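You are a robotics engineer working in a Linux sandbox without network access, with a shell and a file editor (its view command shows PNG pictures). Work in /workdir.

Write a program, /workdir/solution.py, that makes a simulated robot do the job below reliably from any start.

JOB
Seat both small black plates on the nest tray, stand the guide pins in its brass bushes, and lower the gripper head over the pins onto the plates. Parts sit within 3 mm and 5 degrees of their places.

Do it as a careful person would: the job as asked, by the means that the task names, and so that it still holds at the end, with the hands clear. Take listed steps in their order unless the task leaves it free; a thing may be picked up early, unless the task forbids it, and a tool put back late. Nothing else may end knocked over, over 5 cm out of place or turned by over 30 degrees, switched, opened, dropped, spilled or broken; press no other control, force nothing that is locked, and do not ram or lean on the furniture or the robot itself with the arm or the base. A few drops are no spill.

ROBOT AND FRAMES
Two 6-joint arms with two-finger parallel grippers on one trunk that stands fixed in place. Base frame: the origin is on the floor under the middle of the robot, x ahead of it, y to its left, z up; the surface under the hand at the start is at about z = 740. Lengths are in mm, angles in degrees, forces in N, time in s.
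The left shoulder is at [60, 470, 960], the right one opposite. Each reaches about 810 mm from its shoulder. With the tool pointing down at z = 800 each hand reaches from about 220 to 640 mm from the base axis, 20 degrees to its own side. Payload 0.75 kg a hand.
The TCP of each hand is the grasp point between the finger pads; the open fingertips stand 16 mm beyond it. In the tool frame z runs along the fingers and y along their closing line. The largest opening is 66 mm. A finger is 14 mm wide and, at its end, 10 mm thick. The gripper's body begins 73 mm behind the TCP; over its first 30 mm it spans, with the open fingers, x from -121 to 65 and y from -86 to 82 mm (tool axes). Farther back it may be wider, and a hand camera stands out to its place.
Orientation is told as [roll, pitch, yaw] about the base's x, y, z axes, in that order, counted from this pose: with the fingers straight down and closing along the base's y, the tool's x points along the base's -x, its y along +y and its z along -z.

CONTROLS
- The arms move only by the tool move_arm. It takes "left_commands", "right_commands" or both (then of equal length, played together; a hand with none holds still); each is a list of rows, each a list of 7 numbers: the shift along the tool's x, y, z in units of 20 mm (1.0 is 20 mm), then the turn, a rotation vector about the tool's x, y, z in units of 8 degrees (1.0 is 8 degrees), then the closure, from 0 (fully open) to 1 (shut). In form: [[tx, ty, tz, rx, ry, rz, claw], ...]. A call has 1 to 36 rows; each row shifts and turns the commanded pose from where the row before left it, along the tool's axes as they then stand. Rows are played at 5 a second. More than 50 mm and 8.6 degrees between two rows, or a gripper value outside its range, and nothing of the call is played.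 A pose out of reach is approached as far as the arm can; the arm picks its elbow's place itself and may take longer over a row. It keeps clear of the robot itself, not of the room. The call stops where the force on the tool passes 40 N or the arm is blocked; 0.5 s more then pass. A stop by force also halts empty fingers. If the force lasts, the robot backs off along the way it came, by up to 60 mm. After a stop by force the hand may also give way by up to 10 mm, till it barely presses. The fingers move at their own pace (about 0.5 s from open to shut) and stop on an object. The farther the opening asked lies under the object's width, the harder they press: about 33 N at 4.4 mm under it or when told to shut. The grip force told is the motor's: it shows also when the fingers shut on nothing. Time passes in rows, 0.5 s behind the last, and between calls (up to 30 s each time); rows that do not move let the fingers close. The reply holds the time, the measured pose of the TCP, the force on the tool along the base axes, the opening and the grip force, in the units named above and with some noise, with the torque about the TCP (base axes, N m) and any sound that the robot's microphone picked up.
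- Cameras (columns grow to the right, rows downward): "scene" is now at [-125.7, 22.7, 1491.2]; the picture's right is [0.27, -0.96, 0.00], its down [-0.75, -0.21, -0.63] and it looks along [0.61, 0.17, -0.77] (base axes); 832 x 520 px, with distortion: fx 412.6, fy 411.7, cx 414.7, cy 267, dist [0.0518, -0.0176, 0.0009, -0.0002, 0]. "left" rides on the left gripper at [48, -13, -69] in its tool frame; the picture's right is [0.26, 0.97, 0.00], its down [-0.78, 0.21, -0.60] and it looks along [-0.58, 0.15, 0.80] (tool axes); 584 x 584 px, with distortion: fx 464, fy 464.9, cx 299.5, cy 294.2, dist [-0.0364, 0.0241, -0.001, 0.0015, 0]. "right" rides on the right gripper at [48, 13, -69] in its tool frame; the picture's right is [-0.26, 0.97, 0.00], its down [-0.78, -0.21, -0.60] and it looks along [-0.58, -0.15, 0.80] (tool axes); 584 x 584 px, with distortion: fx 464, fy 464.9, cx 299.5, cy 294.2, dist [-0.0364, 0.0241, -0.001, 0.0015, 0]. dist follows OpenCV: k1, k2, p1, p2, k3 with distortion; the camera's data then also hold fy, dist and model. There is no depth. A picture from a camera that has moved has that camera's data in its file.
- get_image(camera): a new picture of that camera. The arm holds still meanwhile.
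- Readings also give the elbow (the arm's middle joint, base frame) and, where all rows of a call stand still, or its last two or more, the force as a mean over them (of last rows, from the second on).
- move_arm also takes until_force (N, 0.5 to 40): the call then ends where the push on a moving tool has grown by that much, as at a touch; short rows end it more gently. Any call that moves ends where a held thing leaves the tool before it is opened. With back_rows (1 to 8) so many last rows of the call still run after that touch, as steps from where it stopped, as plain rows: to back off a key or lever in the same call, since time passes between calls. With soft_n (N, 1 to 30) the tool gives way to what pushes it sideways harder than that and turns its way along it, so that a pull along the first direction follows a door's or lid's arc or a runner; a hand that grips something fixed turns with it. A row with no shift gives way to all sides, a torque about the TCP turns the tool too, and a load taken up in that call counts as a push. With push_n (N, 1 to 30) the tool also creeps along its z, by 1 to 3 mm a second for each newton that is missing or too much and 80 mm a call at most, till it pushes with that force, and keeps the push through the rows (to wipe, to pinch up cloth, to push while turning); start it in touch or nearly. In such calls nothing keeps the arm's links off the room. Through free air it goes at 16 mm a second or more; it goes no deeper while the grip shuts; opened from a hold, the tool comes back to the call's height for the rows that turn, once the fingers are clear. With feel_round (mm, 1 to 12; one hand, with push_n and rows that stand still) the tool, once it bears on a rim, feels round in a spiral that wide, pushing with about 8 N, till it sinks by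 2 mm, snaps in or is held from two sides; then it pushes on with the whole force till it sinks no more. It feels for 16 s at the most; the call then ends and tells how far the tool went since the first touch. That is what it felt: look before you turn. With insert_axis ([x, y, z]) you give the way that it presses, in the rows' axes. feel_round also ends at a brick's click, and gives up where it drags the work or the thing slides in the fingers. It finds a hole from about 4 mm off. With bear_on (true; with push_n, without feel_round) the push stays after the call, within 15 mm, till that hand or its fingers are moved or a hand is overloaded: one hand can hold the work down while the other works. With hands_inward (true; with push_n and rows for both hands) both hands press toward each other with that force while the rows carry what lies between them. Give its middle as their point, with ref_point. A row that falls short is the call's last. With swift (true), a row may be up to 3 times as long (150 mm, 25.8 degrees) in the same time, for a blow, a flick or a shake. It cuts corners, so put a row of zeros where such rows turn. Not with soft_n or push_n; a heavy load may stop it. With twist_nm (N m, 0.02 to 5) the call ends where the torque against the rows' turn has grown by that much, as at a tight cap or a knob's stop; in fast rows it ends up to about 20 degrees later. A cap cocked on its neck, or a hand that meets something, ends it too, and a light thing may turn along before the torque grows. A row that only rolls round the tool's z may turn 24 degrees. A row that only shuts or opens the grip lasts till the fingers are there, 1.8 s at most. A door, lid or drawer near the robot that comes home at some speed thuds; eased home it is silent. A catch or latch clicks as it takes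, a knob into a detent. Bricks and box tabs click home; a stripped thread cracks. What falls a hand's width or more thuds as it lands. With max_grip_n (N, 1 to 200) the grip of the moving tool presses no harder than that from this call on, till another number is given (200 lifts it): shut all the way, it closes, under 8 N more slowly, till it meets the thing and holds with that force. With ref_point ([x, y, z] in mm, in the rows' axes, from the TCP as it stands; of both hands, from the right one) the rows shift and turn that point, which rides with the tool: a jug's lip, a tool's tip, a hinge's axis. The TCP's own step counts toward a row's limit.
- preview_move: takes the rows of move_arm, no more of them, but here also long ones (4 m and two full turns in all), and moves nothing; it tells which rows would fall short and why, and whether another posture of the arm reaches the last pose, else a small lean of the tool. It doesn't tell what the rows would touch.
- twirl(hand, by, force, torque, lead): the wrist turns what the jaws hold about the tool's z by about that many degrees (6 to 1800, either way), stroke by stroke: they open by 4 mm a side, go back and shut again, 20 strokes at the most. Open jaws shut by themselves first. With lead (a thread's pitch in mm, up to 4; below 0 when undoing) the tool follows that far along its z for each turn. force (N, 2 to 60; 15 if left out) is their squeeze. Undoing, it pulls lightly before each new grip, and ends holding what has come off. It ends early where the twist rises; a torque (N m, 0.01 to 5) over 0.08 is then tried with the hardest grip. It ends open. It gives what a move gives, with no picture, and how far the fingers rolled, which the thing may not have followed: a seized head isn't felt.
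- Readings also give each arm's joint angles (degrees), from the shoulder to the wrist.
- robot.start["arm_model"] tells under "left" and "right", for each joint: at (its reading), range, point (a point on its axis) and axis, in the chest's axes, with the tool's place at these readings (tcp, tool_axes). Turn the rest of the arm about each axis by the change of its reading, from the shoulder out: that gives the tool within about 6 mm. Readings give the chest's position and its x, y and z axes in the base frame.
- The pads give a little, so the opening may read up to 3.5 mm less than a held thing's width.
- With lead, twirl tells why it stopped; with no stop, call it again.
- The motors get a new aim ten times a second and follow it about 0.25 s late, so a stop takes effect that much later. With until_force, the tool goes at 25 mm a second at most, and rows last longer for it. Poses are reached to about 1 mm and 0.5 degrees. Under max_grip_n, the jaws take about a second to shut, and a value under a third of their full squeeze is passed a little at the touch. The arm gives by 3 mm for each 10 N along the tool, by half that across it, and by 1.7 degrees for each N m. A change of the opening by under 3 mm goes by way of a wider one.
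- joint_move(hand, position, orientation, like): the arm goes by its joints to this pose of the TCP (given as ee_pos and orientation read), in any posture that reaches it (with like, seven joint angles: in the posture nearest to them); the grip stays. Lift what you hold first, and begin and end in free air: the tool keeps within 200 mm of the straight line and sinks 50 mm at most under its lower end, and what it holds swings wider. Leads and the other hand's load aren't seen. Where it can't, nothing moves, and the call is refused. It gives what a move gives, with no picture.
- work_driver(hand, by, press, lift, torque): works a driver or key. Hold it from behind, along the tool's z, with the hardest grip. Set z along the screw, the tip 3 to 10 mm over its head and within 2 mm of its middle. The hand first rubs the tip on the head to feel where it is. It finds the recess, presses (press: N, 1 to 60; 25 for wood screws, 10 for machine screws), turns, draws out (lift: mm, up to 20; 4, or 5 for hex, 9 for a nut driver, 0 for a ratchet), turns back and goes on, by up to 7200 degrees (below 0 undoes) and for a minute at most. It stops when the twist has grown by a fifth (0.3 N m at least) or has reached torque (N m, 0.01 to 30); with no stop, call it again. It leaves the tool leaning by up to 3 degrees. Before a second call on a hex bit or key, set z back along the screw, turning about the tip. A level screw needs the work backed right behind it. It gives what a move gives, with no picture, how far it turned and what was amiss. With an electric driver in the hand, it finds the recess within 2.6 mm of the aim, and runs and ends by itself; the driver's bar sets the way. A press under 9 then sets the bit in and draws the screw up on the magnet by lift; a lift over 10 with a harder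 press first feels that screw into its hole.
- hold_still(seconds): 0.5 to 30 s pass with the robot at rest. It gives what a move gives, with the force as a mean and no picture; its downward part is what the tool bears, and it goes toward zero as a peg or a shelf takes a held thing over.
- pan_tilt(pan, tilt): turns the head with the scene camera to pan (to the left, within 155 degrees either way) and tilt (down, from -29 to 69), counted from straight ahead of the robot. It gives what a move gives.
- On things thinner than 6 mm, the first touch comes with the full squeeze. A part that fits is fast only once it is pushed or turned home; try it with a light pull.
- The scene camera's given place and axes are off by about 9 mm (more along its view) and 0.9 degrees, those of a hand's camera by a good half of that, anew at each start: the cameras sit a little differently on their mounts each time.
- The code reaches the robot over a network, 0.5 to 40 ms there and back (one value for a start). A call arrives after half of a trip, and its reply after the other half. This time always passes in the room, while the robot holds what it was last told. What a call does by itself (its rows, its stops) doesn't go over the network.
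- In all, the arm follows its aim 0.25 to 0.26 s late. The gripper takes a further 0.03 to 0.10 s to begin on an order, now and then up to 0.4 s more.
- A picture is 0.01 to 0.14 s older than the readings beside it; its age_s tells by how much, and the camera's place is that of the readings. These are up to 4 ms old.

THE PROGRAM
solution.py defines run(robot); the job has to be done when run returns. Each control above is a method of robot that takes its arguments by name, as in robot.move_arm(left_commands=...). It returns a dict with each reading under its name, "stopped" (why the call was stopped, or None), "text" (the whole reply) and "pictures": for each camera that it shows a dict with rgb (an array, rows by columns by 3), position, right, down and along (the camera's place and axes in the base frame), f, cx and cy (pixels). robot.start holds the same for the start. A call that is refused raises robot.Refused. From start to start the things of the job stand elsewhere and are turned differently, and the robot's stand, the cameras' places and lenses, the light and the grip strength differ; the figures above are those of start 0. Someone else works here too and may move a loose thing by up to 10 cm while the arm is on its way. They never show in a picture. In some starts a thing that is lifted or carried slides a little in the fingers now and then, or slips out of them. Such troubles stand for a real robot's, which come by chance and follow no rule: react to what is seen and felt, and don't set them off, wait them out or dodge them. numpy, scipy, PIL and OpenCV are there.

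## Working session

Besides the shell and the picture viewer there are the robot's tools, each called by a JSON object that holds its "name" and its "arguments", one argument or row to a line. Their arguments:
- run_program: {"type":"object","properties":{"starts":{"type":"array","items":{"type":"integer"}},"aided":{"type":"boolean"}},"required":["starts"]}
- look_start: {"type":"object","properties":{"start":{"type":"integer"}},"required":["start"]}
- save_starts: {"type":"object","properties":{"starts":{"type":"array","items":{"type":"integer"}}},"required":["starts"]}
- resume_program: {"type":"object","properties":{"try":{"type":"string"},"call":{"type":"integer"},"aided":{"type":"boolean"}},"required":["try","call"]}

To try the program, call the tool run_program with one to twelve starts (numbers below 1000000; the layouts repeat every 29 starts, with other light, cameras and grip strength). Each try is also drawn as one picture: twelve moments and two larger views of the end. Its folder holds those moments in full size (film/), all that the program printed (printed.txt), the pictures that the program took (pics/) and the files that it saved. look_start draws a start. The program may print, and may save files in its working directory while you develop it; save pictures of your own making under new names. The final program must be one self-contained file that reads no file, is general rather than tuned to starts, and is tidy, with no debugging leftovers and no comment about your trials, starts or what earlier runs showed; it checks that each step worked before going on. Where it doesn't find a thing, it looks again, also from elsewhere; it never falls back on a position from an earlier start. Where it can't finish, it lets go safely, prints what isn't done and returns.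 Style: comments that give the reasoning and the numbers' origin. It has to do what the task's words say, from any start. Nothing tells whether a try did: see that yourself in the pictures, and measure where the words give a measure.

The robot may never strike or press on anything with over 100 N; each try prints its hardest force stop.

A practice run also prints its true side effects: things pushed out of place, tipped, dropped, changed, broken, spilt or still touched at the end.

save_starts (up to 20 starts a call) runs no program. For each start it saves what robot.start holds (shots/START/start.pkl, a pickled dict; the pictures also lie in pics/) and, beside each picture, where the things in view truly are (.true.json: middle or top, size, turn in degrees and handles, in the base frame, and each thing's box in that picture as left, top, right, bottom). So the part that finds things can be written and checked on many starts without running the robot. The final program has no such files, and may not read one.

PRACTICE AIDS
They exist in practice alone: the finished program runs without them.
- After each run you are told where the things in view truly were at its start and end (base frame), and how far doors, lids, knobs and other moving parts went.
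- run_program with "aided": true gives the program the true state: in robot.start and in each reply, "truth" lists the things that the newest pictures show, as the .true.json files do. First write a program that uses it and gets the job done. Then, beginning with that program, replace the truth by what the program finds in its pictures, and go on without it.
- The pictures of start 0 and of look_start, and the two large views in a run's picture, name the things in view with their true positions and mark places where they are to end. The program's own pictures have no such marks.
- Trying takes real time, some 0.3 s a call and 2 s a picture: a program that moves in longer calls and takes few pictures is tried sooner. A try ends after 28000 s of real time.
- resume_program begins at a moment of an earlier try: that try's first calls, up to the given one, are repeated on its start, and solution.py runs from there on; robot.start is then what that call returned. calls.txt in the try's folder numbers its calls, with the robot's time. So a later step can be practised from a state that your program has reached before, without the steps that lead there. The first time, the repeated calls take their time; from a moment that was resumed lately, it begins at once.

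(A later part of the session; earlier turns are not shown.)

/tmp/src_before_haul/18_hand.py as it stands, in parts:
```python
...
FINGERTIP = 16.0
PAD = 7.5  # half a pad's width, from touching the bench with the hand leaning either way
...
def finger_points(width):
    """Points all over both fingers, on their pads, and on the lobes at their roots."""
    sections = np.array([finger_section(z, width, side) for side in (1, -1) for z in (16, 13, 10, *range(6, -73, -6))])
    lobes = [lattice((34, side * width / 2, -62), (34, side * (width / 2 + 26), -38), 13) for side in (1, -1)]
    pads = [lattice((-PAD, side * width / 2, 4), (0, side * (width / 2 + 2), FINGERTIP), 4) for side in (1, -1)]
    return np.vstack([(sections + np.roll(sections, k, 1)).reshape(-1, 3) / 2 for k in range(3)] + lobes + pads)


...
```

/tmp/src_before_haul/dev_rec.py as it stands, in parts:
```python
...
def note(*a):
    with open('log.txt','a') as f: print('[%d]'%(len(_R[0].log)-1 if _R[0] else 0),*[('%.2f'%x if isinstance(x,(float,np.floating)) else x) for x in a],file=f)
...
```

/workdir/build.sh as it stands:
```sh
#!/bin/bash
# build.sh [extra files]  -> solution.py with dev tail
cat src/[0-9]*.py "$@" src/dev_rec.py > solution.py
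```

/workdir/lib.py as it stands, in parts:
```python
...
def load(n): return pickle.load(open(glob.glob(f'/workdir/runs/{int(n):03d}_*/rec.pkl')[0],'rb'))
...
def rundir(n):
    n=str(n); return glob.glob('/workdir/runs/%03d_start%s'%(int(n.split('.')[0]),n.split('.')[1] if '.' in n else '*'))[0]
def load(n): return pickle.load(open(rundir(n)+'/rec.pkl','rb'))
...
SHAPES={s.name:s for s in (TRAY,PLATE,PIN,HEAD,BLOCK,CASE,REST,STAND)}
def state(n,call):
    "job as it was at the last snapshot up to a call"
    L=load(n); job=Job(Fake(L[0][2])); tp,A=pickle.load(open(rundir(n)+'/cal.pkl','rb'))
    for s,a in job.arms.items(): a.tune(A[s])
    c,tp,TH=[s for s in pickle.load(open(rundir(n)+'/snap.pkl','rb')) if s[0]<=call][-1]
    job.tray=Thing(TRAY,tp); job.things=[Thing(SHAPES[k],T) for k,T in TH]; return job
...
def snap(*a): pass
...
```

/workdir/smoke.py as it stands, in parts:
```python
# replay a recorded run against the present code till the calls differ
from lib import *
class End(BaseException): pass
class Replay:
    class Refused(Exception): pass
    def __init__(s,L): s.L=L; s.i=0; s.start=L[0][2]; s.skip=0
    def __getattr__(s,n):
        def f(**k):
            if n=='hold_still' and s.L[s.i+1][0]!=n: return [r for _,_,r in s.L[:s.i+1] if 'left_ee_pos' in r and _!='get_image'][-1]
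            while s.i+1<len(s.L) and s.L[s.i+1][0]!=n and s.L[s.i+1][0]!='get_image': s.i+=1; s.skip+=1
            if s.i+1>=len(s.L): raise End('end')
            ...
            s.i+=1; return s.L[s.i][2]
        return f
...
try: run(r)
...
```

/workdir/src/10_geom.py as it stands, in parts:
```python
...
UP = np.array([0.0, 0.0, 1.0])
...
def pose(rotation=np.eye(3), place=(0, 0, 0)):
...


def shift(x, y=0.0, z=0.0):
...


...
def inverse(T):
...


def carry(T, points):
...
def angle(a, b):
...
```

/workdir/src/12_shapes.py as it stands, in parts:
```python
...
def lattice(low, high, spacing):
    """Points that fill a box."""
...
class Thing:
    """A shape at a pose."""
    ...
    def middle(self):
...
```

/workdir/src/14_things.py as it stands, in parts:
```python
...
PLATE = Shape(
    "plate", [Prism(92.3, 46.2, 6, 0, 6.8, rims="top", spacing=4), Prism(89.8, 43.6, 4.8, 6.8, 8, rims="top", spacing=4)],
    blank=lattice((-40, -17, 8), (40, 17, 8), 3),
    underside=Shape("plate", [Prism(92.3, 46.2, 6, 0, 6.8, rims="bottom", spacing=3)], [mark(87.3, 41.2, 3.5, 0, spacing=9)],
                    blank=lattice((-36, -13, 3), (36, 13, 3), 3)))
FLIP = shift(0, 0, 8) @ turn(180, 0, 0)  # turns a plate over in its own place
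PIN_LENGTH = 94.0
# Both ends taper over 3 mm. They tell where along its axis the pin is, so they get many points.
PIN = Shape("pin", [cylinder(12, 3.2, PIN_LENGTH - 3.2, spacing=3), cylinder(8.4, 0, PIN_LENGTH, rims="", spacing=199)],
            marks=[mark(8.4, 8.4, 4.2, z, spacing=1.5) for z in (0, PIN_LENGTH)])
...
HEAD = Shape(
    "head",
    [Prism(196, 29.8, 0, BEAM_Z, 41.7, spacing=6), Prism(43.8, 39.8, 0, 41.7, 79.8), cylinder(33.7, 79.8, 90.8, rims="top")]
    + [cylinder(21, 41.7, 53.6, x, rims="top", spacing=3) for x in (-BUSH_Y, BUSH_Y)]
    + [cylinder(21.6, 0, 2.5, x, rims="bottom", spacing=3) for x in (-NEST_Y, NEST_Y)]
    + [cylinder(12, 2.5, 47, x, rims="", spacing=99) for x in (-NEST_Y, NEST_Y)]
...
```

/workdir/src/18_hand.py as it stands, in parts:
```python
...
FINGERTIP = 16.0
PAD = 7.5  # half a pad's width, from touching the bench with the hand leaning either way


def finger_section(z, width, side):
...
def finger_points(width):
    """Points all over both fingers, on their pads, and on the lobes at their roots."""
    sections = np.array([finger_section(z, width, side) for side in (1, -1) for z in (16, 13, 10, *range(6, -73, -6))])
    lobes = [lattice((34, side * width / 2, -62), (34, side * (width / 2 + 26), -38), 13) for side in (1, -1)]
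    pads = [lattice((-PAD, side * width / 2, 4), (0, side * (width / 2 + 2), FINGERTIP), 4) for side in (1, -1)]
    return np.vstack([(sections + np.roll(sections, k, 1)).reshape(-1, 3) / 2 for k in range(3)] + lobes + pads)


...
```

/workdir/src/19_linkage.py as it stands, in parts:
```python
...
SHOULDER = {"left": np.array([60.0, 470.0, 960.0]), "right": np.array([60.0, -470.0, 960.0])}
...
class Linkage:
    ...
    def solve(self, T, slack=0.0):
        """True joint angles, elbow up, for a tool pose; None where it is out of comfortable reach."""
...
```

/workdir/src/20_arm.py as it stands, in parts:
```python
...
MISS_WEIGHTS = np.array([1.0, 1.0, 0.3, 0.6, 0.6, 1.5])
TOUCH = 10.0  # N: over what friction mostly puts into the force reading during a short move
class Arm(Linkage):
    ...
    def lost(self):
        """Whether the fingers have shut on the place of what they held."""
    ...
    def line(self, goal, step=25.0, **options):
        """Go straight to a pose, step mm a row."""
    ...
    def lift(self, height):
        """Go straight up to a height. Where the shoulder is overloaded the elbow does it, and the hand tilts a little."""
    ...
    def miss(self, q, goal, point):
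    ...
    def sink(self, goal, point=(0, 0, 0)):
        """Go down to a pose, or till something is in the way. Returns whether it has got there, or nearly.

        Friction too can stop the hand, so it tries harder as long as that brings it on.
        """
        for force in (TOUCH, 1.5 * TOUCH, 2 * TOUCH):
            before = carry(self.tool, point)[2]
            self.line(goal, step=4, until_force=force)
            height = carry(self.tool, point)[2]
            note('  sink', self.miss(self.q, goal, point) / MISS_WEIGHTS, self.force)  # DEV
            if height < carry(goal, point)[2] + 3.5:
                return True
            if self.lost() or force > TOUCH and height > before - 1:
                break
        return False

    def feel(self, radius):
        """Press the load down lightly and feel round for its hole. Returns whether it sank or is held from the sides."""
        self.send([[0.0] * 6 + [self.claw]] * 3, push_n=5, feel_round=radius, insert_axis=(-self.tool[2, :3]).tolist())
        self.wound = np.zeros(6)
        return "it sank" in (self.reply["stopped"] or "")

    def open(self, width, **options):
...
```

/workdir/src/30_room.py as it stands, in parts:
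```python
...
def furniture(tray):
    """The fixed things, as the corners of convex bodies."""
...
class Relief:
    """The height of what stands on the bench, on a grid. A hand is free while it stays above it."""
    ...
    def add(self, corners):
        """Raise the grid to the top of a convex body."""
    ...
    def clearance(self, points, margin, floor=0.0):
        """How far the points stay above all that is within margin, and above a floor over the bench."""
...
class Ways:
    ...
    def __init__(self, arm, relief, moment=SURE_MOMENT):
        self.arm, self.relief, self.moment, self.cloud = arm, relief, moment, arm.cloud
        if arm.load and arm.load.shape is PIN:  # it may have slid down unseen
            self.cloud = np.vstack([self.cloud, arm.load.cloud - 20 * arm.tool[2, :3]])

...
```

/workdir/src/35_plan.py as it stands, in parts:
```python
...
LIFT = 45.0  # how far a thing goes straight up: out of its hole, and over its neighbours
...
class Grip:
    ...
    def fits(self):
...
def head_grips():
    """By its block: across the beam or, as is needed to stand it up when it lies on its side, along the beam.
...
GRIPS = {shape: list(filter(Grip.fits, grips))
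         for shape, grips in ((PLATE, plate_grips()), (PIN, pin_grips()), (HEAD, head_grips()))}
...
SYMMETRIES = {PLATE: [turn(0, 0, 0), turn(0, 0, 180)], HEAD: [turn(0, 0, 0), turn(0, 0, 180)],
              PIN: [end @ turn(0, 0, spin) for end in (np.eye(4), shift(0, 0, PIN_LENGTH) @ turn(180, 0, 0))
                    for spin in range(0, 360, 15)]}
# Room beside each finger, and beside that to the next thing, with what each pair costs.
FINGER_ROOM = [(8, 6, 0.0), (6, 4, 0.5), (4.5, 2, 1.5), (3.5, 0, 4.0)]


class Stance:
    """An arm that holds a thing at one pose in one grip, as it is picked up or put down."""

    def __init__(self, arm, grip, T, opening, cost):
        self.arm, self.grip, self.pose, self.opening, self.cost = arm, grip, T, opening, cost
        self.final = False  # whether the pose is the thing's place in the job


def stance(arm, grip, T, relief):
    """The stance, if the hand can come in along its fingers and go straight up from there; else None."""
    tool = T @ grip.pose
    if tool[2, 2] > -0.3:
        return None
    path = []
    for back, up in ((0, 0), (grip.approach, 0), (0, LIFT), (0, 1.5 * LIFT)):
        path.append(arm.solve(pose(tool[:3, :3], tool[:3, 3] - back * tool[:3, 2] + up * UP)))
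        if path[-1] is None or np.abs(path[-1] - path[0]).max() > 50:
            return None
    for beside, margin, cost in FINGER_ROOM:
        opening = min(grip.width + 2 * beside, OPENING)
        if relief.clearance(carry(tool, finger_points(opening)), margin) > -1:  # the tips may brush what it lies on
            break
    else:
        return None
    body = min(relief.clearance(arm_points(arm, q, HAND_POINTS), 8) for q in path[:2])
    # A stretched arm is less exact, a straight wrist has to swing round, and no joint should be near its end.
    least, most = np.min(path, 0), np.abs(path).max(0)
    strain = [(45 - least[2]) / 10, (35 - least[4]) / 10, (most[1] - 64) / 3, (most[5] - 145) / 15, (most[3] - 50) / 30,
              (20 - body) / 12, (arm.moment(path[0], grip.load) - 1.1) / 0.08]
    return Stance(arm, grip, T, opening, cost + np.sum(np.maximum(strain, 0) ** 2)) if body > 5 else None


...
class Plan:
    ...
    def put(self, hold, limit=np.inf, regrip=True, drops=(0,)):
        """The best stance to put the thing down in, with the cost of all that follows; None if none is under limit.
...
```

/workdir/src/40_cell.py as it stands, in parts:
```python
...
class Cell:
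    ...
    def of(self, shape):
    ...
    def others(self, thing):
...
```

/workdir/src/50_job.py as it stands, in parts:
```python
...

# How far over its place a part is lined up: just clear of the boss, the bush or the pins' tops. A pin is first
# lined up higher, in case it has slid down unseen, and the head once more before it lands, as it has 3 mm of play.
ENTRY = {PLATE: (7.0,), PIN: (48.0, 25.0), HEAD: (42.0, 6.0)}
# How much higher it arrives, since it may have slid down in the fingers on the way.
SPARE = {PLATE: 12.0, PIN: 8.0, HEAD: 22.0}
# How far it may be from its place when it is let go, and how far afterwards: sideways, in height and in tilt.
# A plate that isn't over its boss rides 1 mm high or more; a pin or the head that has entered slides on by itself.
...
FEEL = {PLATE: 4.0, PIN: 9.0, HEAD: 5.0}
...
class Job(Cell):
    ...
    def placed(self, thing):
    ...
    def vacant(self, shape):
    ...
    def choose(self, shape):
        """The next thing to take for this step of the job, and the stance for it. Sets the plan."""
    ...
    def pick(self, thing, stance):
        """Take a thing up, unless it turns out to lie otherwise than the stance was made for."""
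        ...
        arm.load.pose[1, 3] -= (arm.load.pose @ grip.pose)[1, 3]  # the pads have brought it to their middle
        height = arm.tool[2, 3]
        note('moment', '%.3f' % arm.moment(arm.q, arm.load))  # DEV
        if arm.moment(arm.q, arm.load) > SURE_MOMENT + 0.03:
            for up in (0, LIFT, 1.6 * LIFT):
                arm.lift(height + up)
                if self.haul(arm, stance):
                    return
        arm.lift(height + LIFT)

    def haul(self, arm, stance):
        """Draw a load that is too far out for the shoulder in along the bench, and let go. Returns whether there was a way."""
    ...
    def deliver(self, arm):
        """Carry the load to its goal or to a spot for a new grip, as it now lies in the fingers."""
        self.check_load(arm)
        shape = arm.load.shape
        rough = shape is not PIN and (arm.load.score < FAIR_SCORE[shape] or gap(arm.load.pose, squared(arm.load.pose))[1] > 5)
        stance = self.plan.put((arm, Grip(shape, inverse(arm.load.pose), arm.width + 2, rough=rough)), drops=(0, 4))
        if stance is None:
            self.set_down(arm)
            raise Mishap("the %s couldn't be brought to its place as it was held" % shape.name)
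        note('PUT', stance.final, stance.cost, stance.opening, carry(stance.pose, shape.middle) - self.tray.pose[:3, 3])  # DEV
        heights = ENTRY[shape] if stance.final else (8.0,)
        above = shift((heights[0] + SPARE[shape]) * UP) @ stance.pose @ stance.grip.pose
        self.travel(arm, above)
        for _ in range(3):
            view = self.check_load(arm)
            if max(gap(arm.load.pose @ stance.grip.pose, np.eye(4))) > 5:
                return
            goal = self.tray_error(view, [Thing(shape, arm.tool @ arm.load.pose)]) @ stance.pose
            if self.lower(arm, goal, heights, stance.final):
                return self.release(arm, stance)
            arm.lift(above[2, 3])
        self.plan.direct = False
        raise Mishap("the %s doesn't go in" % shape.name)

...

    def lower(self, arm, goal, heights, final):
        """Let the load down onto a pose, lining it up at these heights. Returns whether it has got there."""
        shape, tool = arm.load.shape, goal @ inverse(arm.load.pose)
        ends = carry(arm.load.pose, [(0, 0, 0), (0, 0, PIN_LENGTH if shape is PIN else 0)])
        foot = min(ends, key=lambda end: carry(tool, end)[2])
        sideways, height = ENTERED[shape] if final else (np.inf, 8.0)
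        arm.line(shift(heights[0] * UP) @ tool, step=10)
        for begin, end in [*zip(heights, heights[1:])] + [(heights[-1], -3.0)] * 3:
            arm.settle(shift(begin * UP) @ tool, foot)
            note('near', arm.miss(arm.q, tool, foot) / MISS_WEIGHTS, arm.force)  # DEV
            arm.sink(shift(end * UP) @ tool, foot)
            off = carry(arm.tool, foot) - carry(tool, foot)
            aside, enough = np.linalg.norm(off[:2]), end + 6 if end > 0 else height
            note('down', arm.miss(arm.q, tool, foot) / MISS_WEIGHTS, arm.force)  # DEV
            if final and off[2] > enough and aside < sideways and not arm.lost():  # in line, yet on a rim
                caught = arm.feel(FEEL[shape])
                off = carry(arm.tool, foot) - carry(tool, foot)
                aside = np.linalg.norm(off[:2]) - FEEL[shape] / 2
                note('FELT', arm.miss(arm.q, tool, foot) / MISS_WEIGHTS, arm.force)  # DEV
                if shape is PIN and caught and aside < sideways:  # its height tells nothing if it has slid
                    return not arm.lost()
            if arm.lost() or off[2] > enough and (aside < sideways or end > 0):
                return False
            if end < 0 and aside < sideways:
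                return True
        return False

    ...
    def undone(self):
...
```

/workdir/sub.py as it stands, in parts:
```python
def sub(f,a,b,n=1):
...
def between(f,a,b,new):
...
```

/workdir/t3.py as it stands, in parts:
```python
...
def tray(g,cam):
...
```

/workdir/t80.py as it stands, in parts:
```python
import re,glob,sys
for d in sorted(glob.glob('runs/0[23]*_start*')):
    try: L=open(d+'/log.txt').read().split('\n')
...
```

View /workdir/v/a.png

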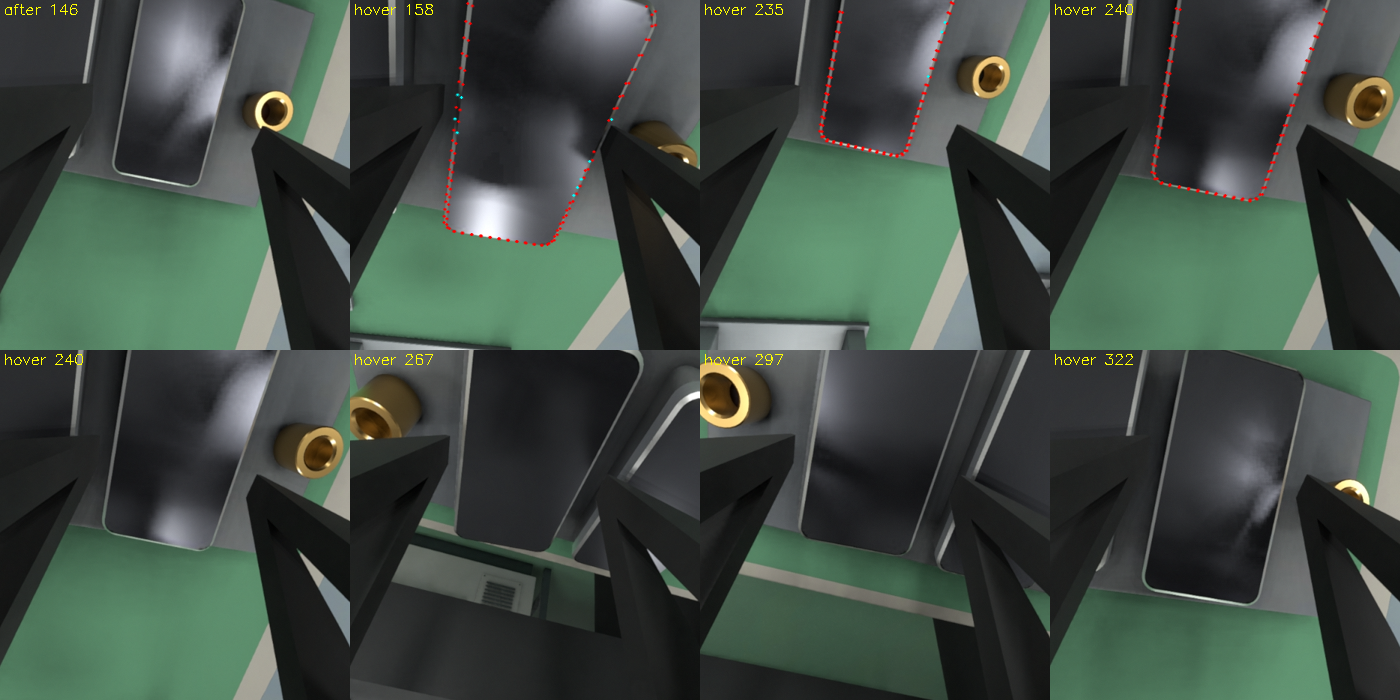

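```bash
cd /workdir && cat t54.py; echo ------; cat t69.py; echo -----; cat lib.py | head -60; cat sub.py
```

```text
# haul planning offline: t54.py run call
from top import *
import time
def show(job,title):
    h=job.of(HEAD)[0]; P=Plan(HEAD,job.goals(HEAD)[0],job.arms.values(),job.others(h),job.tray); t0=time.time()
    c,st=P.pick(h.pose)
    if not st: print(title,'no pick'); return top(job.tray,job.things,s=.9,title=title)
    arm=st.arm; T=st.pose@st.grip.pose; arm.reading=arm.solve(T)-arm.offsets; arm.load=Thing(HEAD,squared(inverse(st.grip.pose))); arm.width=st.grip.width; job.things.remove(h)
    print(title,'cost %.1f'%c,desc(st),'w',st.grip.width,'m %.3f'%arm.moment(arm.q,arm.load),'t',round(time.time()-t0)); E=[]; TH=[h]
    for lifted in (0,1,.6):
        if lifted:
            arm.play=lambda path,**k:setattr(arm,'reading',path[-1]-arm.offsets) or True
            z=arm.tool[2,3]; arm.lift(z+LIFT*lifted); print('   lifted %.0f m %.3f'%(arm.tool[2,3]-z,arm.moment(arm.q,arm.load)))
        t0=time.time(); w=Ways(arm,job.relief()).haul()
        if w:
            a,b,e=w; print('   haul',a[0]-arm.q[0],e[:3,3]-b[:3,3],'m %.3f'%arm.moment(arm.solve(e,8),arm.load),round(time.time()-t0,1)); TH.append(Thing(HEAD,e@arm.load.pose))
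            P=Plan(HEAD,job.goals(HEAD)[0],job.arms.values(),job.others(h),job.tray); c,st=P.pick(TH[-1].pose); print('   then %.1f'%c,st and (desc(st),'%.3f'%st.arm.moment(st.arm.solve(st.pose@st.grip.pose),st.grip.load)))
            break
        else: print('   none',round(time.time()-t0,1))
    return top(job.tray,job.things+TH,s=.9,title=title)
if __name__=='__main__':
    I=[]
    for n in sys.argv[1:]:
        if n=='w9':
            job=state('27.18',100); tp,TH,A=pickle.load(open('/tmp/w9.pkl','rb')); job.tray=Thing(TRAY,tp); job.things=[Thing(SHAPES[k],T) for k,T in TH if k not in('plate','pin')]
            for s,a in job.arms.items(): a.tune(A[s])
            job.things+=[Thing(S,tp@g) for S in(PLATE,PIN) for g in PLACES[S]]
        else:
            c=[int(l.split(']')[0][1:]) for l in open(rundir(n)+'/log.txt') if 'PLAN head' in l][0]; job=state(n,c)
        I.append(show(job,n))
    grid(I,3)
------
import time; t0=time.time()
from lib import *
print('import',time.time()-t0,{s.name:len(g) for s,g in GRIPS.items()})
def desc(p): 
    if not p: return None
    T=p.pose@p.grip.pose; return (p.arm.side,'grip cost %.1f'%p.grip.cost,'stance %.1f'%p.cost,'tilt %.0f'%angle(T[:3,2],-UP),'roll %.0f'%np.degrees(np.arcsin(T[2,1])),p.opening,T[:3,3].round())
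for n,c,fix in (('27.24',175,None),('27.23',195,1)):
    job=state(n,c); loose=[t for t in job.of(PLATE) if not job.placed(t)]
    for t in loose:
        if fix: t.pose=t.pose@FLIP
        t0=time.time(); plan=Plan(PLATE,job.vacant(PLATE)[0],job.arms.values(),job.others(t),job.tray); cost,p=plan.pick(t.pose); print(n,t.middle,numbers(t.pose)[3:],cost,desc(p),'%.1fs'%(time.time()-t0))
        if p: print('   put',desc(plan.put((p.arm,p.grip))))
-----
import glob,pickle,sys
for _f in sorted(glob.glob('/workdir/src/[0-9]*.py')): exec(compile(open(_f).read(),_f,'exec'))
np.set_printoptions(suppress=True,precision=2,linewidth=190)
def load(n): return pickle.load(open(glob.glob(f'/workdir/runs/{int(n):03d}_*/rec.pkl')[0],'rb'))
def rq(r,h): return np.delete(np.array(r[h+'_joint angles'],float),2)
def grid(T,cols,out='/workdir/v/a.png'):
    H=max(t.shape[0] for t in T);W=max(t.shape[1] for t in T)
    T=[np.pad(t,((0,H-t.shape[0]),(0,W-t.shape[1]),(0,0))) for t in T]
    while len(T)%cols: T.append(T[0]*0)
    cv2.imwrite(out,np.vstack([np.hstack(T[i:i+cols]) for i in range(0,len(T),cols)]))
def pics(n):
    "list of (camera, shot, last reply, truth)"
    out=[];L=load(n);last=L[0][2]
    for name,k,r in L[1:]:
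        if name=='get_image': out.append((k['camera'],r['pictures'][k['camera']],last,r.get('truth')))
        elif 'left_ee_pos' in r: last=r
    return out
def given(shot): return pose(Rotation.from_matrix(np.array([shot['right'],shot['down'],shot['along']]).T).as_matrix(),shot['position'])
def draw(view,things,s=1.5,crop=None,mask=False,others=True):
    im=view.rgb[...,::-1].copy()
    if mask: im[view.clear==0,2]=120
    im=cv2.resize(im,None,fx=s,fy=s,interpolation=cv2.INTER_CUBIC); A=[]
    for t in things:
        P,uv,n,off,cl=view.match(t.shape,inverse(view.camera)@t.pose,2.0,[o for o in things if o is not t] if others else ()); A+=list(uv); off=np.where(cl>0,abs(off),9).min(1)
        for p,o in zip(uv,off): cv2.circle(im,tuple(np.round(((p+.5)*s-.5)*16).astype(int)),int(12+s*3),(0,0,255) if abs(o)<1 else (255,255,0),-1,cv2.LINE_AA,4)
    if crop and len(A):
        a=np.maximum(np.min(A,0)-crop,0)*s;b=(np.max(A,0)+crop)*s; im=im[int(a[1]):int(b[1]),int(a[0]):int(b[0])]
    return im
import os
def rundir(n):
    n=str(n); return glob.glob('/workdir/runs/%03d_start%s'%(int(n.split('.')[0]),n.split('.')[1] if '.' in n else '*'))[0]
def load(n): return pickle.load(open(rundir(n)+'/rec.pkl','rb'))
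class Fake:
    def __init__(s,start): s.start=start
def views_of(n,cell):
    V=[]; tr={}
    for t in load(n)[0][2].get('truth',[]): tr[(t['name'],tuple(t['centre']))]=t
    for cam,shot,r,truth in pics(n):
        for t in truth or []: tr[(t['name'],tuple(t['centre']))]=t
        if cam=='scene': cell.scene=View(shot,given(shot)); continue
        v=View(shot,np.eye(4)); v.arm=cell.arms[cam]; v.reading=rq(r,cam); v.width=r[cam+'_gripper_width']; V.append(cell.aim(v))
    return V,list(tr.values())
def survey(n):
    "cell with the run's calibration, its hand views, truth"
    L=load(n); cell=Cell(Fake(L[0][2])); tp,A=pickle.load(open(rundir(n)+'/cal.pkl','rb')); cell.tray=Thing(TRAY,tp)
    for s,a in cell.arms.items(): a.tune(A[s])
    return (cell,*views_of(n,cell))
def savecal(cell,f='cal.pkl'): pickle.dump((cell.tray.pose,{s:a.errors for s,a in cell.arms.items()}),open(f,'wb'))
SETS=['12.0']+['13.%d'%s for s in(1,9,10,12,13,20,23,24,26)]
SHAPES={s.name:s for s in (TRAY,PLATE,PIN,HEAD,BLOCK,CASE,REST,STAND)}
def state(n,call):
    "job as it was at the last snapshot up to a call"
    L=load(n); job=Job(Fake(L[0][2])); tp,A=pickle.load(open(rundir(n)+'/cal.pkl','rb'))
    for s,a in job.arms.items(): a.tune(A[s])
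    c,tp,TH=[s for s in pickle.load(open(rundir(n)+'/snap.pkl','rb')) if s[0]<=call][-1]
    job.tray=Thing(TRAY,tp); job.things=[Thing(SHAPES[k],T) for k,T in TH]; return job
def note(*a):
    if os.environ.get('V'): print(*a)
def keep(*a): pass
def snap(*a): pass
def sub(f,a,b,n=1):
    f='/workdir/src/'+f.replace('.py','')+'.py' if '/' not in f else f
    s=open(f).read(); assert s.count(a)>=1,(f,a); open(f,'w').write(s.replace(a,b) if n==0 else s.replace(a,b,n))
def between(f,a,b,new):
    f='/workdir/src/'+f.replace('.py','')+'.py' if '/' not in f else f
    s=open(f).read(); i=s.index(a); j=s.index(b,i) if b else len(s); open(f,'w').write(s[:i]+new+s[j:])
```

```bash
cd /workdir && cat > t81.py <<'E'
# planning regression over the snapshots of the newest run of each layout: t81.py tag [part of 2]
from lib import *
import time
latest={}
for d in sorted(glob.glob('runs/0[23]*_start*')):
    r,s=d[5:].split('_start')
    if os.path.exists(d+'/snap.pkl') and int(r) not in (29,31,32,33) and int(r)<=34: latest[int(s)%29]='%d.%s'%(int(r),s)
out={}
for lay,n in sorted(latest.items())[int(sys.argv[2])::2]:
    SN=pickle.load(open(rundir(n)+'/snap.pkl','rb')); job=state(n,SN[0][0]); seen=set()
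    job.look_round=lambda *a:None
    for c,tp,TH in SN[:9]:
        job.things=[Thing(SHAPES[k],T) for k,T in TH]; job.stuck=-9
        if not job.undone(): continue
        shape=job.undone()[0]; key=(shape.name,len(job.vacant(shape)))
        if key in seen and shape is not HEAD: continue
        seen.add(key)
        try:
            th,p=job.choose(shape); cost=job.plan.pick(th.pose)[0]; put=job.plan.put((p.arm,p.grip))
            out[n,c]=(shape.name,round(cost,1),round(p.grip.width),round(p.opening,1),put and round(put.opening,1),put and put.final)
        except (Mishap,GiveUp) as e: out[n,c]=(shape.name,None)
pickle.dump(out,open('/tmp/plan_%s_%s.pkl'%(sys.argv[1],sys.argv[2]),'wb'))
E
time (python t81.py old 0 & python t81.py old 1; wait)
```

```text
real	7m35.349s
user	13m35.953s
sys	0m4.962s
```

```bash
cd /workdir && cp -r src /tmp/src_a && python - <<'E'
exec(open('lib.py').read())
print({s.name:len(g) for s,g in GRIPS.items()})
E
cat > /tmp/e.py <<'E'
from sub import *
sub('18_hand','''PAD = 7.5  # half a pad's width, from touching the bench with the hand leaning either way
''','''PAD = 7.5  # half a pad's width, from touching the bench with the hand leaning either way
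THICKNESS = 10.0  # of a finger's end, from the task
''')
sub('18_hand','''    pads = [lattice((-PAD, side * width / 2, 4), (0, side * (width / 2 + 2), FINGERTIP), 4) for side in (1, -1)]''',
'''    pads = [lattice((-PAD, side * width / 2, 4), (PAD, side * (width / 2 + THICKNESS), FINGERTIP), 5) for side in (1, -1)]''')
sub('35_plan','FINGER_ROOM = [(8, 6, 0.0), (6, 4, 0.5), (4.5, 2, 1.5), (3.5, 0, 4.0)]','FINGER_ROOM = [(8, 4, 0.0), (6, 2, 0.5), (4, 2, 1.0), (3, 0, 3.0), (1.5, 0, 8.0)]')
E
PYTHONPATH=. python /tmp/e.py; python - <<'E'
exec(open('lib.py').read())
print({s.name:len(g) for s,g in GRIPS.items()})
for g in head_grips():
    if not g.fits() and not g.rough: print(round(g.width),round(angle(g.pose[:3,2],-UP)),end='; ')
E
time (python t81.py new 0 & python t81.py new 1; wait); python - <<'E'
import pickle
A={};B={}
for i in (0,1): A.update(pickle.load(open('/tmp/plan_old_%d.pkl'%i,'rb'))); B.update(pickle.load(open('/tmp/plan_new_%d.pkl'%i,'rb')))
print(len(A))
for k in A:
    a,b=A[k],B.get(k,(0,None))
    if a[1] is None or b[1] is None or not abs(a[1]-b[1])<2: print(k,*map(str,a),'->',*map(str,b))
E
```

```text
{'plate': 1182, 'pin': 29, 'head': 331}
{'plate': 1182, 'pin': 29, 'head': 319}
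134
('25.0', 0) plate 3.0 46 58 62 True -> plate inf 46 62.0 None None
('28.10', 73) plate 2.7 46 62 62 True -> plate 5.3 46 54 62 True
('26.16', 132) plate 3.0 46 58 62 True -> plate 34.9 54 57.4 66.0 False
('27.20', 72) plate 7.7 46 62 62 False -> plate 24.4 46 54.0 62.0 False
('30.13', 72) plate 9.7 46 58 62 False -> plate 36.0 54 66.0 60.4 False
('30.13', 143) plate 2.0 46 58 62 True -> plate inf 54 66.0 None None
('30.19', 72) plate 3.0 46 58 62 True -> plate 29.0 46 62.0 49.0 False
('34.23', 70) plate 2.9 46 58 62 True -> plate inf 46 58.0 None None
real	7m43.378s
user	13m39.145s
sys	0m4.115s
```

```bash
cd /workdir && cat > t82.py <<'E'
from lib import *
import sys
for n,c in (('25.0',0),('28.10',73),('26.16',132),('27.20',72),('30.13',72),('30.13',143),('30.19',72),('34.23',70)):
    job=state(n,c); shape=PLATE
    for t in [t for t in job.of(PLATE) if not job.placed(t)]:
        R=Relief(job.others(t),furniture(job.tray)); best={}
        for g in GRIPS[PLATE]:
            if g.rough: continue
            for same in SYMMETRIES[PLATE]:
                T=t.pose@same@g.pose
                if g.cost<3.5 and any(a.solve(T) is not None for a in job.arms.values()):
                    for b,m in ((8,4),(6,2),(4,2),(3,0),(1.5,0)):
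                        best[b]=max(best.get(b,-99),R.clearance(carry(T,finger_points(46+2*b)),m))
        print(n,c,t.middle.round(),'tilt x %.0f y %.0f'%tuple(np.degrees(np.arcsin(t.pose[2,:2]))),{b:round(v,1) for b,v in best.items()})
E
python t82.py
```

```text
25.0 0 [567.  62. 745.] tilt x -0 y 1 {8: 2.5, 6: 2.5, 4: 2.5, 3: 2.6, 1.5: 2.6}
25.0 0 [ 349. -114.  753.] tilt x 0 y 23 {8: -4.3, 6: -3.5, 4: -2.7, 3: -2.3, 1.5: -1.8}
28.10 73 [596. -98. 745.] tilt x -0 y 1 {8: 2.2, 6: 2.3, 4: 2.3, 3: 2.3, 1.5: 2.4}
28.10 73 [478. -52. 754.] tilt x -2 y 23 {8: -2.5, 6: -1.7, 4: -0.9, 3: -0.5, 1.5: 0.1}
26.16 132 [ 336. -227.  753.] tilt x 1 y 22 {8: -3.9, 6: -3.1, 4: -2.4, 3: -2.0, 1.5: -1.4}
27.20 72 [442. 153. 752.] tilt x 0 y 22 {8: -4.3, 6: -3.5, 4: -2.8, 3: -2.4, 1.5: -1.8}
27.20 72 [ 509. -130.  753.] tilt x -8 y -8 {8: 7.0, 6: 9.2, 4: 7.5, 3: 9.9, 1.5: 10.1}
30.13 72 [441.  87. 752.] tilt x 0 y 22 {8: -4.1, 6: -3.4, 4: -2.7, 3: -2.3, 1.5: -1.7}
30.13 72 [522. -55. 752.] tilt x 0 y 22 {8: -4.4, 6: -3.6, 4: -2.9, 3: -2.5, 1.5: -1.9}
30.13 143 [441.  87. 752.] tilt x 0 y 22 {8: -4.1, 6: -3.4, 4: -2.7, 3: -2.3, 1.5: -1.7}
30.19 72 [503.  97. 744.] tilt x -0 y -0 {8: 2.6, 6: 2.6, 4: 2.6, 3: 2.6, 1.5: 2.6}
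30.19 72 [ 496. -207.  753.] tilt x 0 y 22 {8: -4.0, 6: -3.3, 4: -2.5, 3: -2.1, 1.5: -1.6}
34.23 70 [317. -33. 752.] tilt x -0 y 22 {8: -4.2, 6: -3.4, 4: -2.7, 3: -2.3, 1.5: -1.7}
34.23 70 [588. 110. 744.] tilt x 0 y 0 {8: 2.9, 6: 2.9, 4: 2.9, 3: 2.9, 1.5: 2.9}
```

```bash
cd /workdir && cat > /tmp/e.py <<'E'
from sub import *
between('35_plan','# Room beside each finger','\n\nclass Stance','''# Room beside each finger, room beyond it to the next thing, how far the tips may be held up by what
# the thing lies on, and what each of these choices costs.
FINGER_ROOM = [(8, 4, 1, 0.0), (6, 2, 1, 0.5), (4, 2, 3.2, 1.5), (3, 0, 3.2, 3.5), (1.5, 0, 3.2, 8.0)]
''')
sub('35_plan','for beside, margin, cost in FINGER_ROOM','for beside, margin, held_up, cost in FINGER_ROOM')
sub('35_plan','margin) > -1:  # the tips may brush what it lies on','margin) > -held_up:')
# the pin's slide, by touch
sub('30_room','arm.load.cloud - 20 * arm.tool[2, :3]','arm.load.cloud - PIN_SLIDE * arm.tool[2, :3]')
sub('14_things','PIN_LENGTH = 94.0\n','PIN_LENGTH = 94.0\nPIN_SLIDE = 44.0  # so much of it stands out behind the pads, so it can slide as far and still be held\n')
between('50_job','# How far over its place a part is lined up','# How far it may be from its place','''# How far over its place a part is lined up: just clear of the boss, the bush or the pins' tops.
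# The head is lined up once more before it lands, as it has 3 mm of play on the pins.
ENTRY = {PLATE: (7.0,), PIN: (26.0,), HEAD: (42.0, 6.0)}
# How much higher it arrives, since it may have slid down in the fingers on the way.
SPARE = {PLATE: 12.0, PIN: PIN_SLIDE - 3, HEAD: 22.0}
''')
sub('50_job','''        arm.lift(height + LIFT)

''','''        arm.lift(height + (1.5 if shape is PIN else 1) * LIFT)

''')
sub('50_job','''            if self.lower(arm, goal, heights, stance.final):
''','''            if shape is PIN and stance.final:
                self.gauge(arm, goal)
            if self.lower(arm, goal, heights, stance.final):
''')
sub('50_job','''    def lower(self, arm''','''    def gauge(self, arm, goal):
        """Find out how far a pin has slid, by setting its foot on the tray's base beside the bush."""
        tool = goal @ inverse(arm.load.pose)
        aside = min((shift(x * self.tray.pose[:3, 0]) @ tool for x in (-30, 30)),
                    key=lambda T: np.linalg.norm(T[:3, 3] - SHOULDER[arm.side]))
        arm.line(shift((arm.tool[2, 3] - tool[2, 3]) * UP) @ aside, step=10)
        arm.sink(shift(-10 * UP) @ aside)
        slide = arm.tool[2, 3] - tool[2, 3]
        arm.load.pose = shift(-slide * arm.tool[2, :3]) @ arm.load.pose
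        note('gauge', slide, arm.miss(arm.q, aside, (0, 0, 0)) / MISS_WEIGHTS, arm.force)  # DEV
        arm.lift(arm.tool[2, 3] + ENTRY[PIN][0] + 2)

    def lower(self, arm''')
sub('50_job','caught = arm.feel(FEEL[shape])','arm.feel(FEEL[shape])')
sub('50_job','''                if shape is PIN and caught and aside < sideways:  # its height tells nothing if it has slid
                    return not arm.lost()
''','')
sub('20_arm',' feel round for its hole. Returns whether it sank or is held from the sides."""',' feel round for its hole."""')
sub('20_arm','''        return "it sank" in (self.reply["stopped"] or "")
''','')
E
PYTHONPATH=. python /tmp/e.py; ./build.sh; python smoke.py 27.22 2>&1 | tail -3
```

```text
    view = View(self.robot.get_image(camera=arm.side)["pictures"][arm.side], np.eye(4))
                ~~~~~~~~~~~~~~~~~~~~~~~~~~~~~~~~~~~~~~~~~~~~~~~~~^^^^^^^^^^
KeyError: 'left'
```

```bash
cd /workdir && cat > /tmp/e.py <<'E'
from sub import *
sub('50_job','arm.lift(arm.tool[2, 3] + ENTRY[PIN][0] + 2)','arm.lift(arm.tool[2, 3] + ENTRY[PIN][0] + 6)')
sub('20_arm','for force in (TOUCH, 1.5 * TOUCH, 2 * TOUCH):','for force in (TOUCH, 1.5 * TOUCH, 2 * TOUCH, 2 * TOUCH):')
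E
PYTHONPATH=. python /tmp/e.py; ./build.sh
```

```text
(no output)
```

{"name": "run_program", "arguments": {
  "starts": [23,24,28],
  "aided": true
}}

```text
start 23: the program ran to its end; ended at 1308 s after 634 calls; force stops 0; side effects: none; picture: runs/035_start23/film.png
truly, at the start (base frame, mm): small black plate middle [584.0, 103.0, 744.0], turned -159.0 degrees; guide pin middle [315.0, 71.0, 792.0], turned -98.0 degrees; small black plate middle [310.0, -35.0, 752.0], turned -58.0 degrees; guide pin middle [365.0, 64.0, 792.0], turned -98.0 degrees; gripper head middle [520.0, -10.0, 785.0], turned -175.0 degrees; nest tray middle [315.0, 240.0, 757.0], turned -90.0 degrees; ribbed rest middle [455.0, 115.0, 748.0], turned -90.0 degrees; parking stand middle [555.0, 245.0, 761.0], turned -90.0 degrees; red plug middle [392.0, 452.0, 746.0], turned -90.0 degrees; blue plug middle [324.0, 452.0, 746.0], turned -90.0 degrees; pin block middle [340.0, 68.0, 752.0], turned -98.0 degrees; yellow plug middle [256.0, 452.0, 746.0], turned -90.0 degrees; case middle [317.0, -108.0, 748.0], turned -98.0 degrees; blue plug middle [358.0, 542.0, 746.0], turned -90.0 degrees; case middle [440.0, -105.0, 748.0], turned -92.0 degrees; red plug middle [426.0, 542.0, 746.0], turned -90.0 degrees
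truly, at the end (base frame, mm): small black plate middle [315.0, 272.0, 772.0], turned 90.0 degrees; guide pin middle [315.0, 156.0, 801.0], turned 90.0 degrees; small black plate middle [315.0, 208.0, 772.0], turned -90.0 degrees; guide pin middle [315.0, 324.0, 801.0], turned 98.0 degrees; gripper head middle [316.0, 240.0, 821.0], turned -90.0 degrees; blue plug middle [358.0, 542.0, 746.0], turned -90.0 degrees; yellow plug middle [290.0, 542.0, 746.0], turned -90.0 degrees; blue plug middle [324.0, 452.0, 746.0], turned -90.0 degrees; brown mailer right outer wall middle [353.0, -527.0, 741.0], turned to -0.0 degrees (shut 90.0, open 0.0); brown mailer right front ear middle [280.0, -514.0, 741.0], turned to -0.0 degrees (shut 90.0, open 0.0); brown mailer right wall top middle [353.0, -560.0, 741.0], turned to -0.0 degrees (shut 90.0, open 0.0); red plug middle [392.0, 452.0, 746.0], turned -90.0 degrees; yellow plug middle [256.0, 452.0, 746.0], turned -90.0 degrees; red plug middle [426.0, 542.0, 746.0], turned -90.0 degrees; brown mailer right inner wall middle [353.0, -591.0, 741.0], turned to -0.0 degrees (shut 90.0, open 0.0); brown mailer right back ear middle [426.0, -514.0, 741.0], turned to 0.0 degrees (shut 90.0, open 0.0)
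truly, parts that move: brown mailer right outer wall turns from 90 (shut) to 0 (open) degrees: -0 at the start, -0 to -0 on the way, -0 at the end; brown mailer right wall top turns from 90 (shut) to 0 (open) degrees: -0 at the start, -0 to -0 on the way, -0 at the end; brown mailer right front ear turns from 90 (shut) to 0 (open) degrees: -0 at the start, -0 to -0 on the way, -0 at the end; brown mailer right inner wall turns from 90 (shut) to 0 (open) degrees: -0 at the start, -0 to -0 on the way, -0 at the end; brown mailer right back ear turns from 90 (shut) to 0 (open) degrees: 0 at the start, 0 to 0 on the way, 0 at the end; brown mailer front wall turns from 90 (shut) to 0 (open) degrees: 0 at the start, 0 to 0 on the way, 0 at the end; brown mailer back wall turns from 90 (shut) to 0 (open) degrees: -0 at the start, -0 to -0 on the way, -0 at the end; brown mailer right lid wing turns from 90 (shut) to 0 (open) degrees: 0 at the start, 0 to 0 on the way, 0 at the end
Trouble: the plate slipped out of the fingers.
Trouble: the left arm was stopped on its way: stopped in row 4 (left hand): the held thing left the tool; the commanded pose is now the measured one.
Trouble: the plate is no longer where it was.
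Trouble: the fingers didn't get hold of the plate.
Trouble: the fingers didn't get hold of the plate.
Trouble: the fingers didn't get hold of the plate.
Trouble: the fingers didn't get hold of the plate.
Trouble: the plate isn't where it was put.
Trouble: the plate slipped out of the fingers.
Trouble: the fingers didn't get hold of the plate.
Trouble: the plate is no longer where it was.
The plates are seated, the pins stand in the bushes, and the head rests on the plates.
calls 635 pics 125 cpu 381

start 24: the program ran to its end; ended at 715 s after 350 calls; force stops 0; side effects: none; picture: runs/035_start24/film.png
truly, at the start (base frame, mm): small black plate middle [525.0, 5.0, 760.0], turned 23.0 degrees; guide pin middle [291.0, -9.0, 792.0], turned -114.0 degrees; small black plate middle [302.0, -123.0, 753.0], turned -169.0 degrees; guide pin middle [337.0, -30.0, 792.0], turned -114.0 degrees; gripper head middle [562.0, 157.0, 760.0], turned -122.0 degrees; case middle [325.0, -201.0, 748.0], turned -82.0 degrees; pin block middle [314.0, -19.0, 752.0], turned -114.0 degrees; parking stand middle [460.0, 216.0, 761.0], turned -99.0 degrees; case middle [440.0, -205.0, 748.0], turned -92.0 degrees; red plug middle [392.0, 351.0, 746.0], turned -90.0 degrees; blue plug middle [324.0, 351.0, 746.0], turned -90.0 degrees; nest tray middle [315.0, 140.0, 757.0], turned -90.0 degrees; ribbed rest middle [499.0, -13.0, 748.0], turned -73.0 degrees; red plug middle [426.0, 441.0, 746.0], turned -90.0 degrees; yellow plug middle [256.0, 351.0, 746.0], turned -90.0 degrees; brown mailer left inner wall middle [353.0, -339.0, 741.0], turned to -0.0 degrees (shut 90.0, open 0.0)
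truly, at the end (base frame, mm): small black plate middle [315.0, 172.0, 772.0], turned -90.0 degrees; guide pin middle [315.0, 56.0, 801.0], turned -89.0 degrees; small black plate middle [315.0, 108.0, 772.0], turned 90.0 degrees; guide pin middle [315.0, 224.0, 801.0], turned 154.0 degrees; gripper head middle [315.0, 139.0, 821.0], turned 90.0 degrees; brown mailer middle [353.0, -515.0, 741.0], turned -90.0 degrees; brown mailer front wall middle [279.0, -515.0, 741.0], turned to 0.0 degrees (shut 90.0, open 0.0); blue plug middle [358.0, 441.0, 746.0], turned -90.0 degrees; yellow plug middle [290.0, 441.0, 746.0], turned -90.0 degrees; brown mailer right front ear middle [280.0, -615.0, 741.0], turned to -0.0 degrees (shut 90.0, open 0.0); brown mailer back wall middle [428.0, -515.0, 741.0], turned to -0.0 degrees (shut 90.0, open 0.0); brown mailer right outer wall middle [353.0, -628.0, 741.0], turned to -0.0 degrees (shut 90.0, open 0.0); red plug middle [426.0, 441.0, 746.0], turned -90.0 degrees; brown mailer left front ear middle [280.0, -415.0, 741.0], turned to -0.0 degrees (shut 90.0, open 0.0); brown mailer left outer wall middle [353.0, -402.0, 741.0], turned to -0.0 degrees (shut 90.0, open 0.0); brown mailer right back ear middle [426.0, -615.0, 741.0], turned to 0.0 degrees (shut 90.0, open 0.0)
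truly, parts that move: brown mailer left inner wall turns from 90 (shut) to 0 (open) degrees: -0 at the start, -0 to -0 on the way, -0 at the end; brown mailer front wall turns from 90 (shut) to 0 (open) degrees: 0 at the start, 0 to 0 on the way, 0 at the end; brown mailer back wall turns from 90 (shut) to 0 (open) degrees: -0 at the start, -0 to -0 on the way, -0 at the end; brown mailer right front ear turns from 90 (shut) to 0 (open) degrees: -0 at the start, -0 to -0 on the way, -0 at the end; brown mailer right outer wall turns from 90 (shut) to 0 (open) degrees: -0 at the start, -0 to -0 on the way, -0 at the end; brown mailer left front ear turns from 90 (shut) to 0 (open) degrees: -0 at the start, -0 to -0 on the way, -0 at the end; brown mailer left outer wall turns from 90 (shut) to 0 (open) degrees: -0 at the start, -0 to -0 on the way, -0 at the end; brown mailer right back ear turns from 90 (shut) to 0 (open) degrees: 0 at the start, 0 to 0 on the way, 0 at the end
The plates are seated, the pins stand in the bushes, and the head rests on the plates.
calls 351 pics 69 cpu 203

start 28: the program ran to its end; ended at 1511 s after 611 calls; force stops 0; side effects: none; picture: runs/035_start28/film.png
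truly, at the start (base frame, mm): small black plate middle [485.0, 78.0, 746.0], turned 161.0 degrees; guide pin middle [320.0, -143.0, 792.0], turned -53.0 degrees; small black plate middle [540.0, -43.0, 756.0], turned -23.0 degrees; guide pin middle [360.0, -113.0, 792.0], turned -53.0 degrees; gripper head middle [708.0, 197.0, 760.0], turned -33.0 degrees; nest tray middle [365.0, 90.0, 757.0], turned -90.0 degrees; yellow plug middle [306.0, 301.0, 746.0], turned -90.0 degrees; blue plug middle [374.0, 301.0, 746.0], turned -90.0 degrees; pin block middle [340.0, -128.0, 752.0], turned -53.0 degrees; red plug middle [442.0, 301.0, 746.0], turned -90.0 degrees; case middle [370.0, -255.0, 748.0], turned -87.0 degrees; yellow plug middle [340.0, 391.0, 746.0], turned -90.0 degrees; ribbed rest middle [497.0, -41.0, 748.0], turned -86.0 degrees; blue plug middle [408.0, 391.0, 746.0], turned -90.0 degrees; parking stand middle [605.0, 95.0, 761.0], turned -90.0 degrees; red plug middle [476.0, 391.0, 746.0], turned -90.0 degrees
truly, at the end (base frame, mm): small black plate middle [365.0, 122.0, 772.0], turned 90.0 degrees; guide pin middle [405.0, -58.0, 746.0], turned -71.0 degrees; small black plate middle [365.0, 58.0, 772.0], turned -90.0 degrees; guide pin middle [365.0, 174.0, 801.0], turned 38.0 degrees; gripper head middle [708.0, 197.0, 760.0], turned -33.0 degrees; brown mailer front wall middle [329.0, -565.0, 741.0], turned to 0.0 degrees (shut 90.0, open 0.0); brown mailer left front ear middle [330.0, -465.0, 741.0], turned to -0.0 degrees (shut 90.0, open 0.0); brown mailer middle [403.0, -565.0, 741.0], turned -90.0 degrees; yellow plug middle [340.0, 391.0, 746.0], turned -90.0 degrees; brown mailer left outer wall middle [403.0, -452.0,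 741.0], turned to -0.0 degrees (shut 90.0, open 0.0); blue plug middle [408.0, 391.0, 746.0], turned -90.0 degrees; brown mailer left wall top middle [403.0, -420.0, 741.0], turned to -0.0 degrees (shut 90.0, open 0.0); brown mailer right front ear middle [330.0, -665.0, 741.0], turned to -0.0 degrees (shut 90.0, open 0.0); brown mailer left inner wall middle [403.0, -389.0, 741.0], turned to -0.0 degrees (shut 90.0, open 0.0); brown mailer back wall middle [478.0, -565.0, 741.0], turned to -0.0 degrees (shut 90.0, open 0.0); brown mailer left back ear middle [476.0, -465.0, 741.0], turned to 0.0 degrees (shut 90.0, open 0.0)
truly, parts that move: brown mailer front wall turns from 90 (shut) to 0 (open) degrees: 0 at the start, 0 to 0 on the way, 0 at the end; brown mailer left front ear turns from 90 (shut) to 0 (open) degrees: -0 at the start, -0 to -0 on the way, -0 at the end; brown mailer left outer wall turns from 90 (shut) to 0 (open) degrees: -0 at the start, -0 to -0 on the way, -0 at the end; brown mailer left wall top turns from 90 (shut) to 0 (open) degrees: -0 at the start, -0 to -0 on the way, -0 at the end; brown mailer right front ear turns from 90 (shut) to 0 (open) degrees: -0 at the start, -0 to -0 on the way, -0 at the end; brown mailer left inner wall turns from 90 (shut) to 0 (open) degrees: -0 at the start, -0 to -0 on the way, -0 at the end; brown mailer back wall turns from 90 (shut) to 0 (open) degrees: -0 at the start, -0 to -0 on the way, -0 at the end; brown mailer left back ear turns from 90 (shut) to 0 (open) degrees: 0 at the start, 0 to 0 on the way, 0 at the end
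Trouble: the pin isn't where it was put.
Trouble: the pin is no longer where it was.
Trouble: the pin is no longer where it was.
Stopped because a pin can't be found. Not in place: pin, head.
calls 612 pics 134 cpu 520
```

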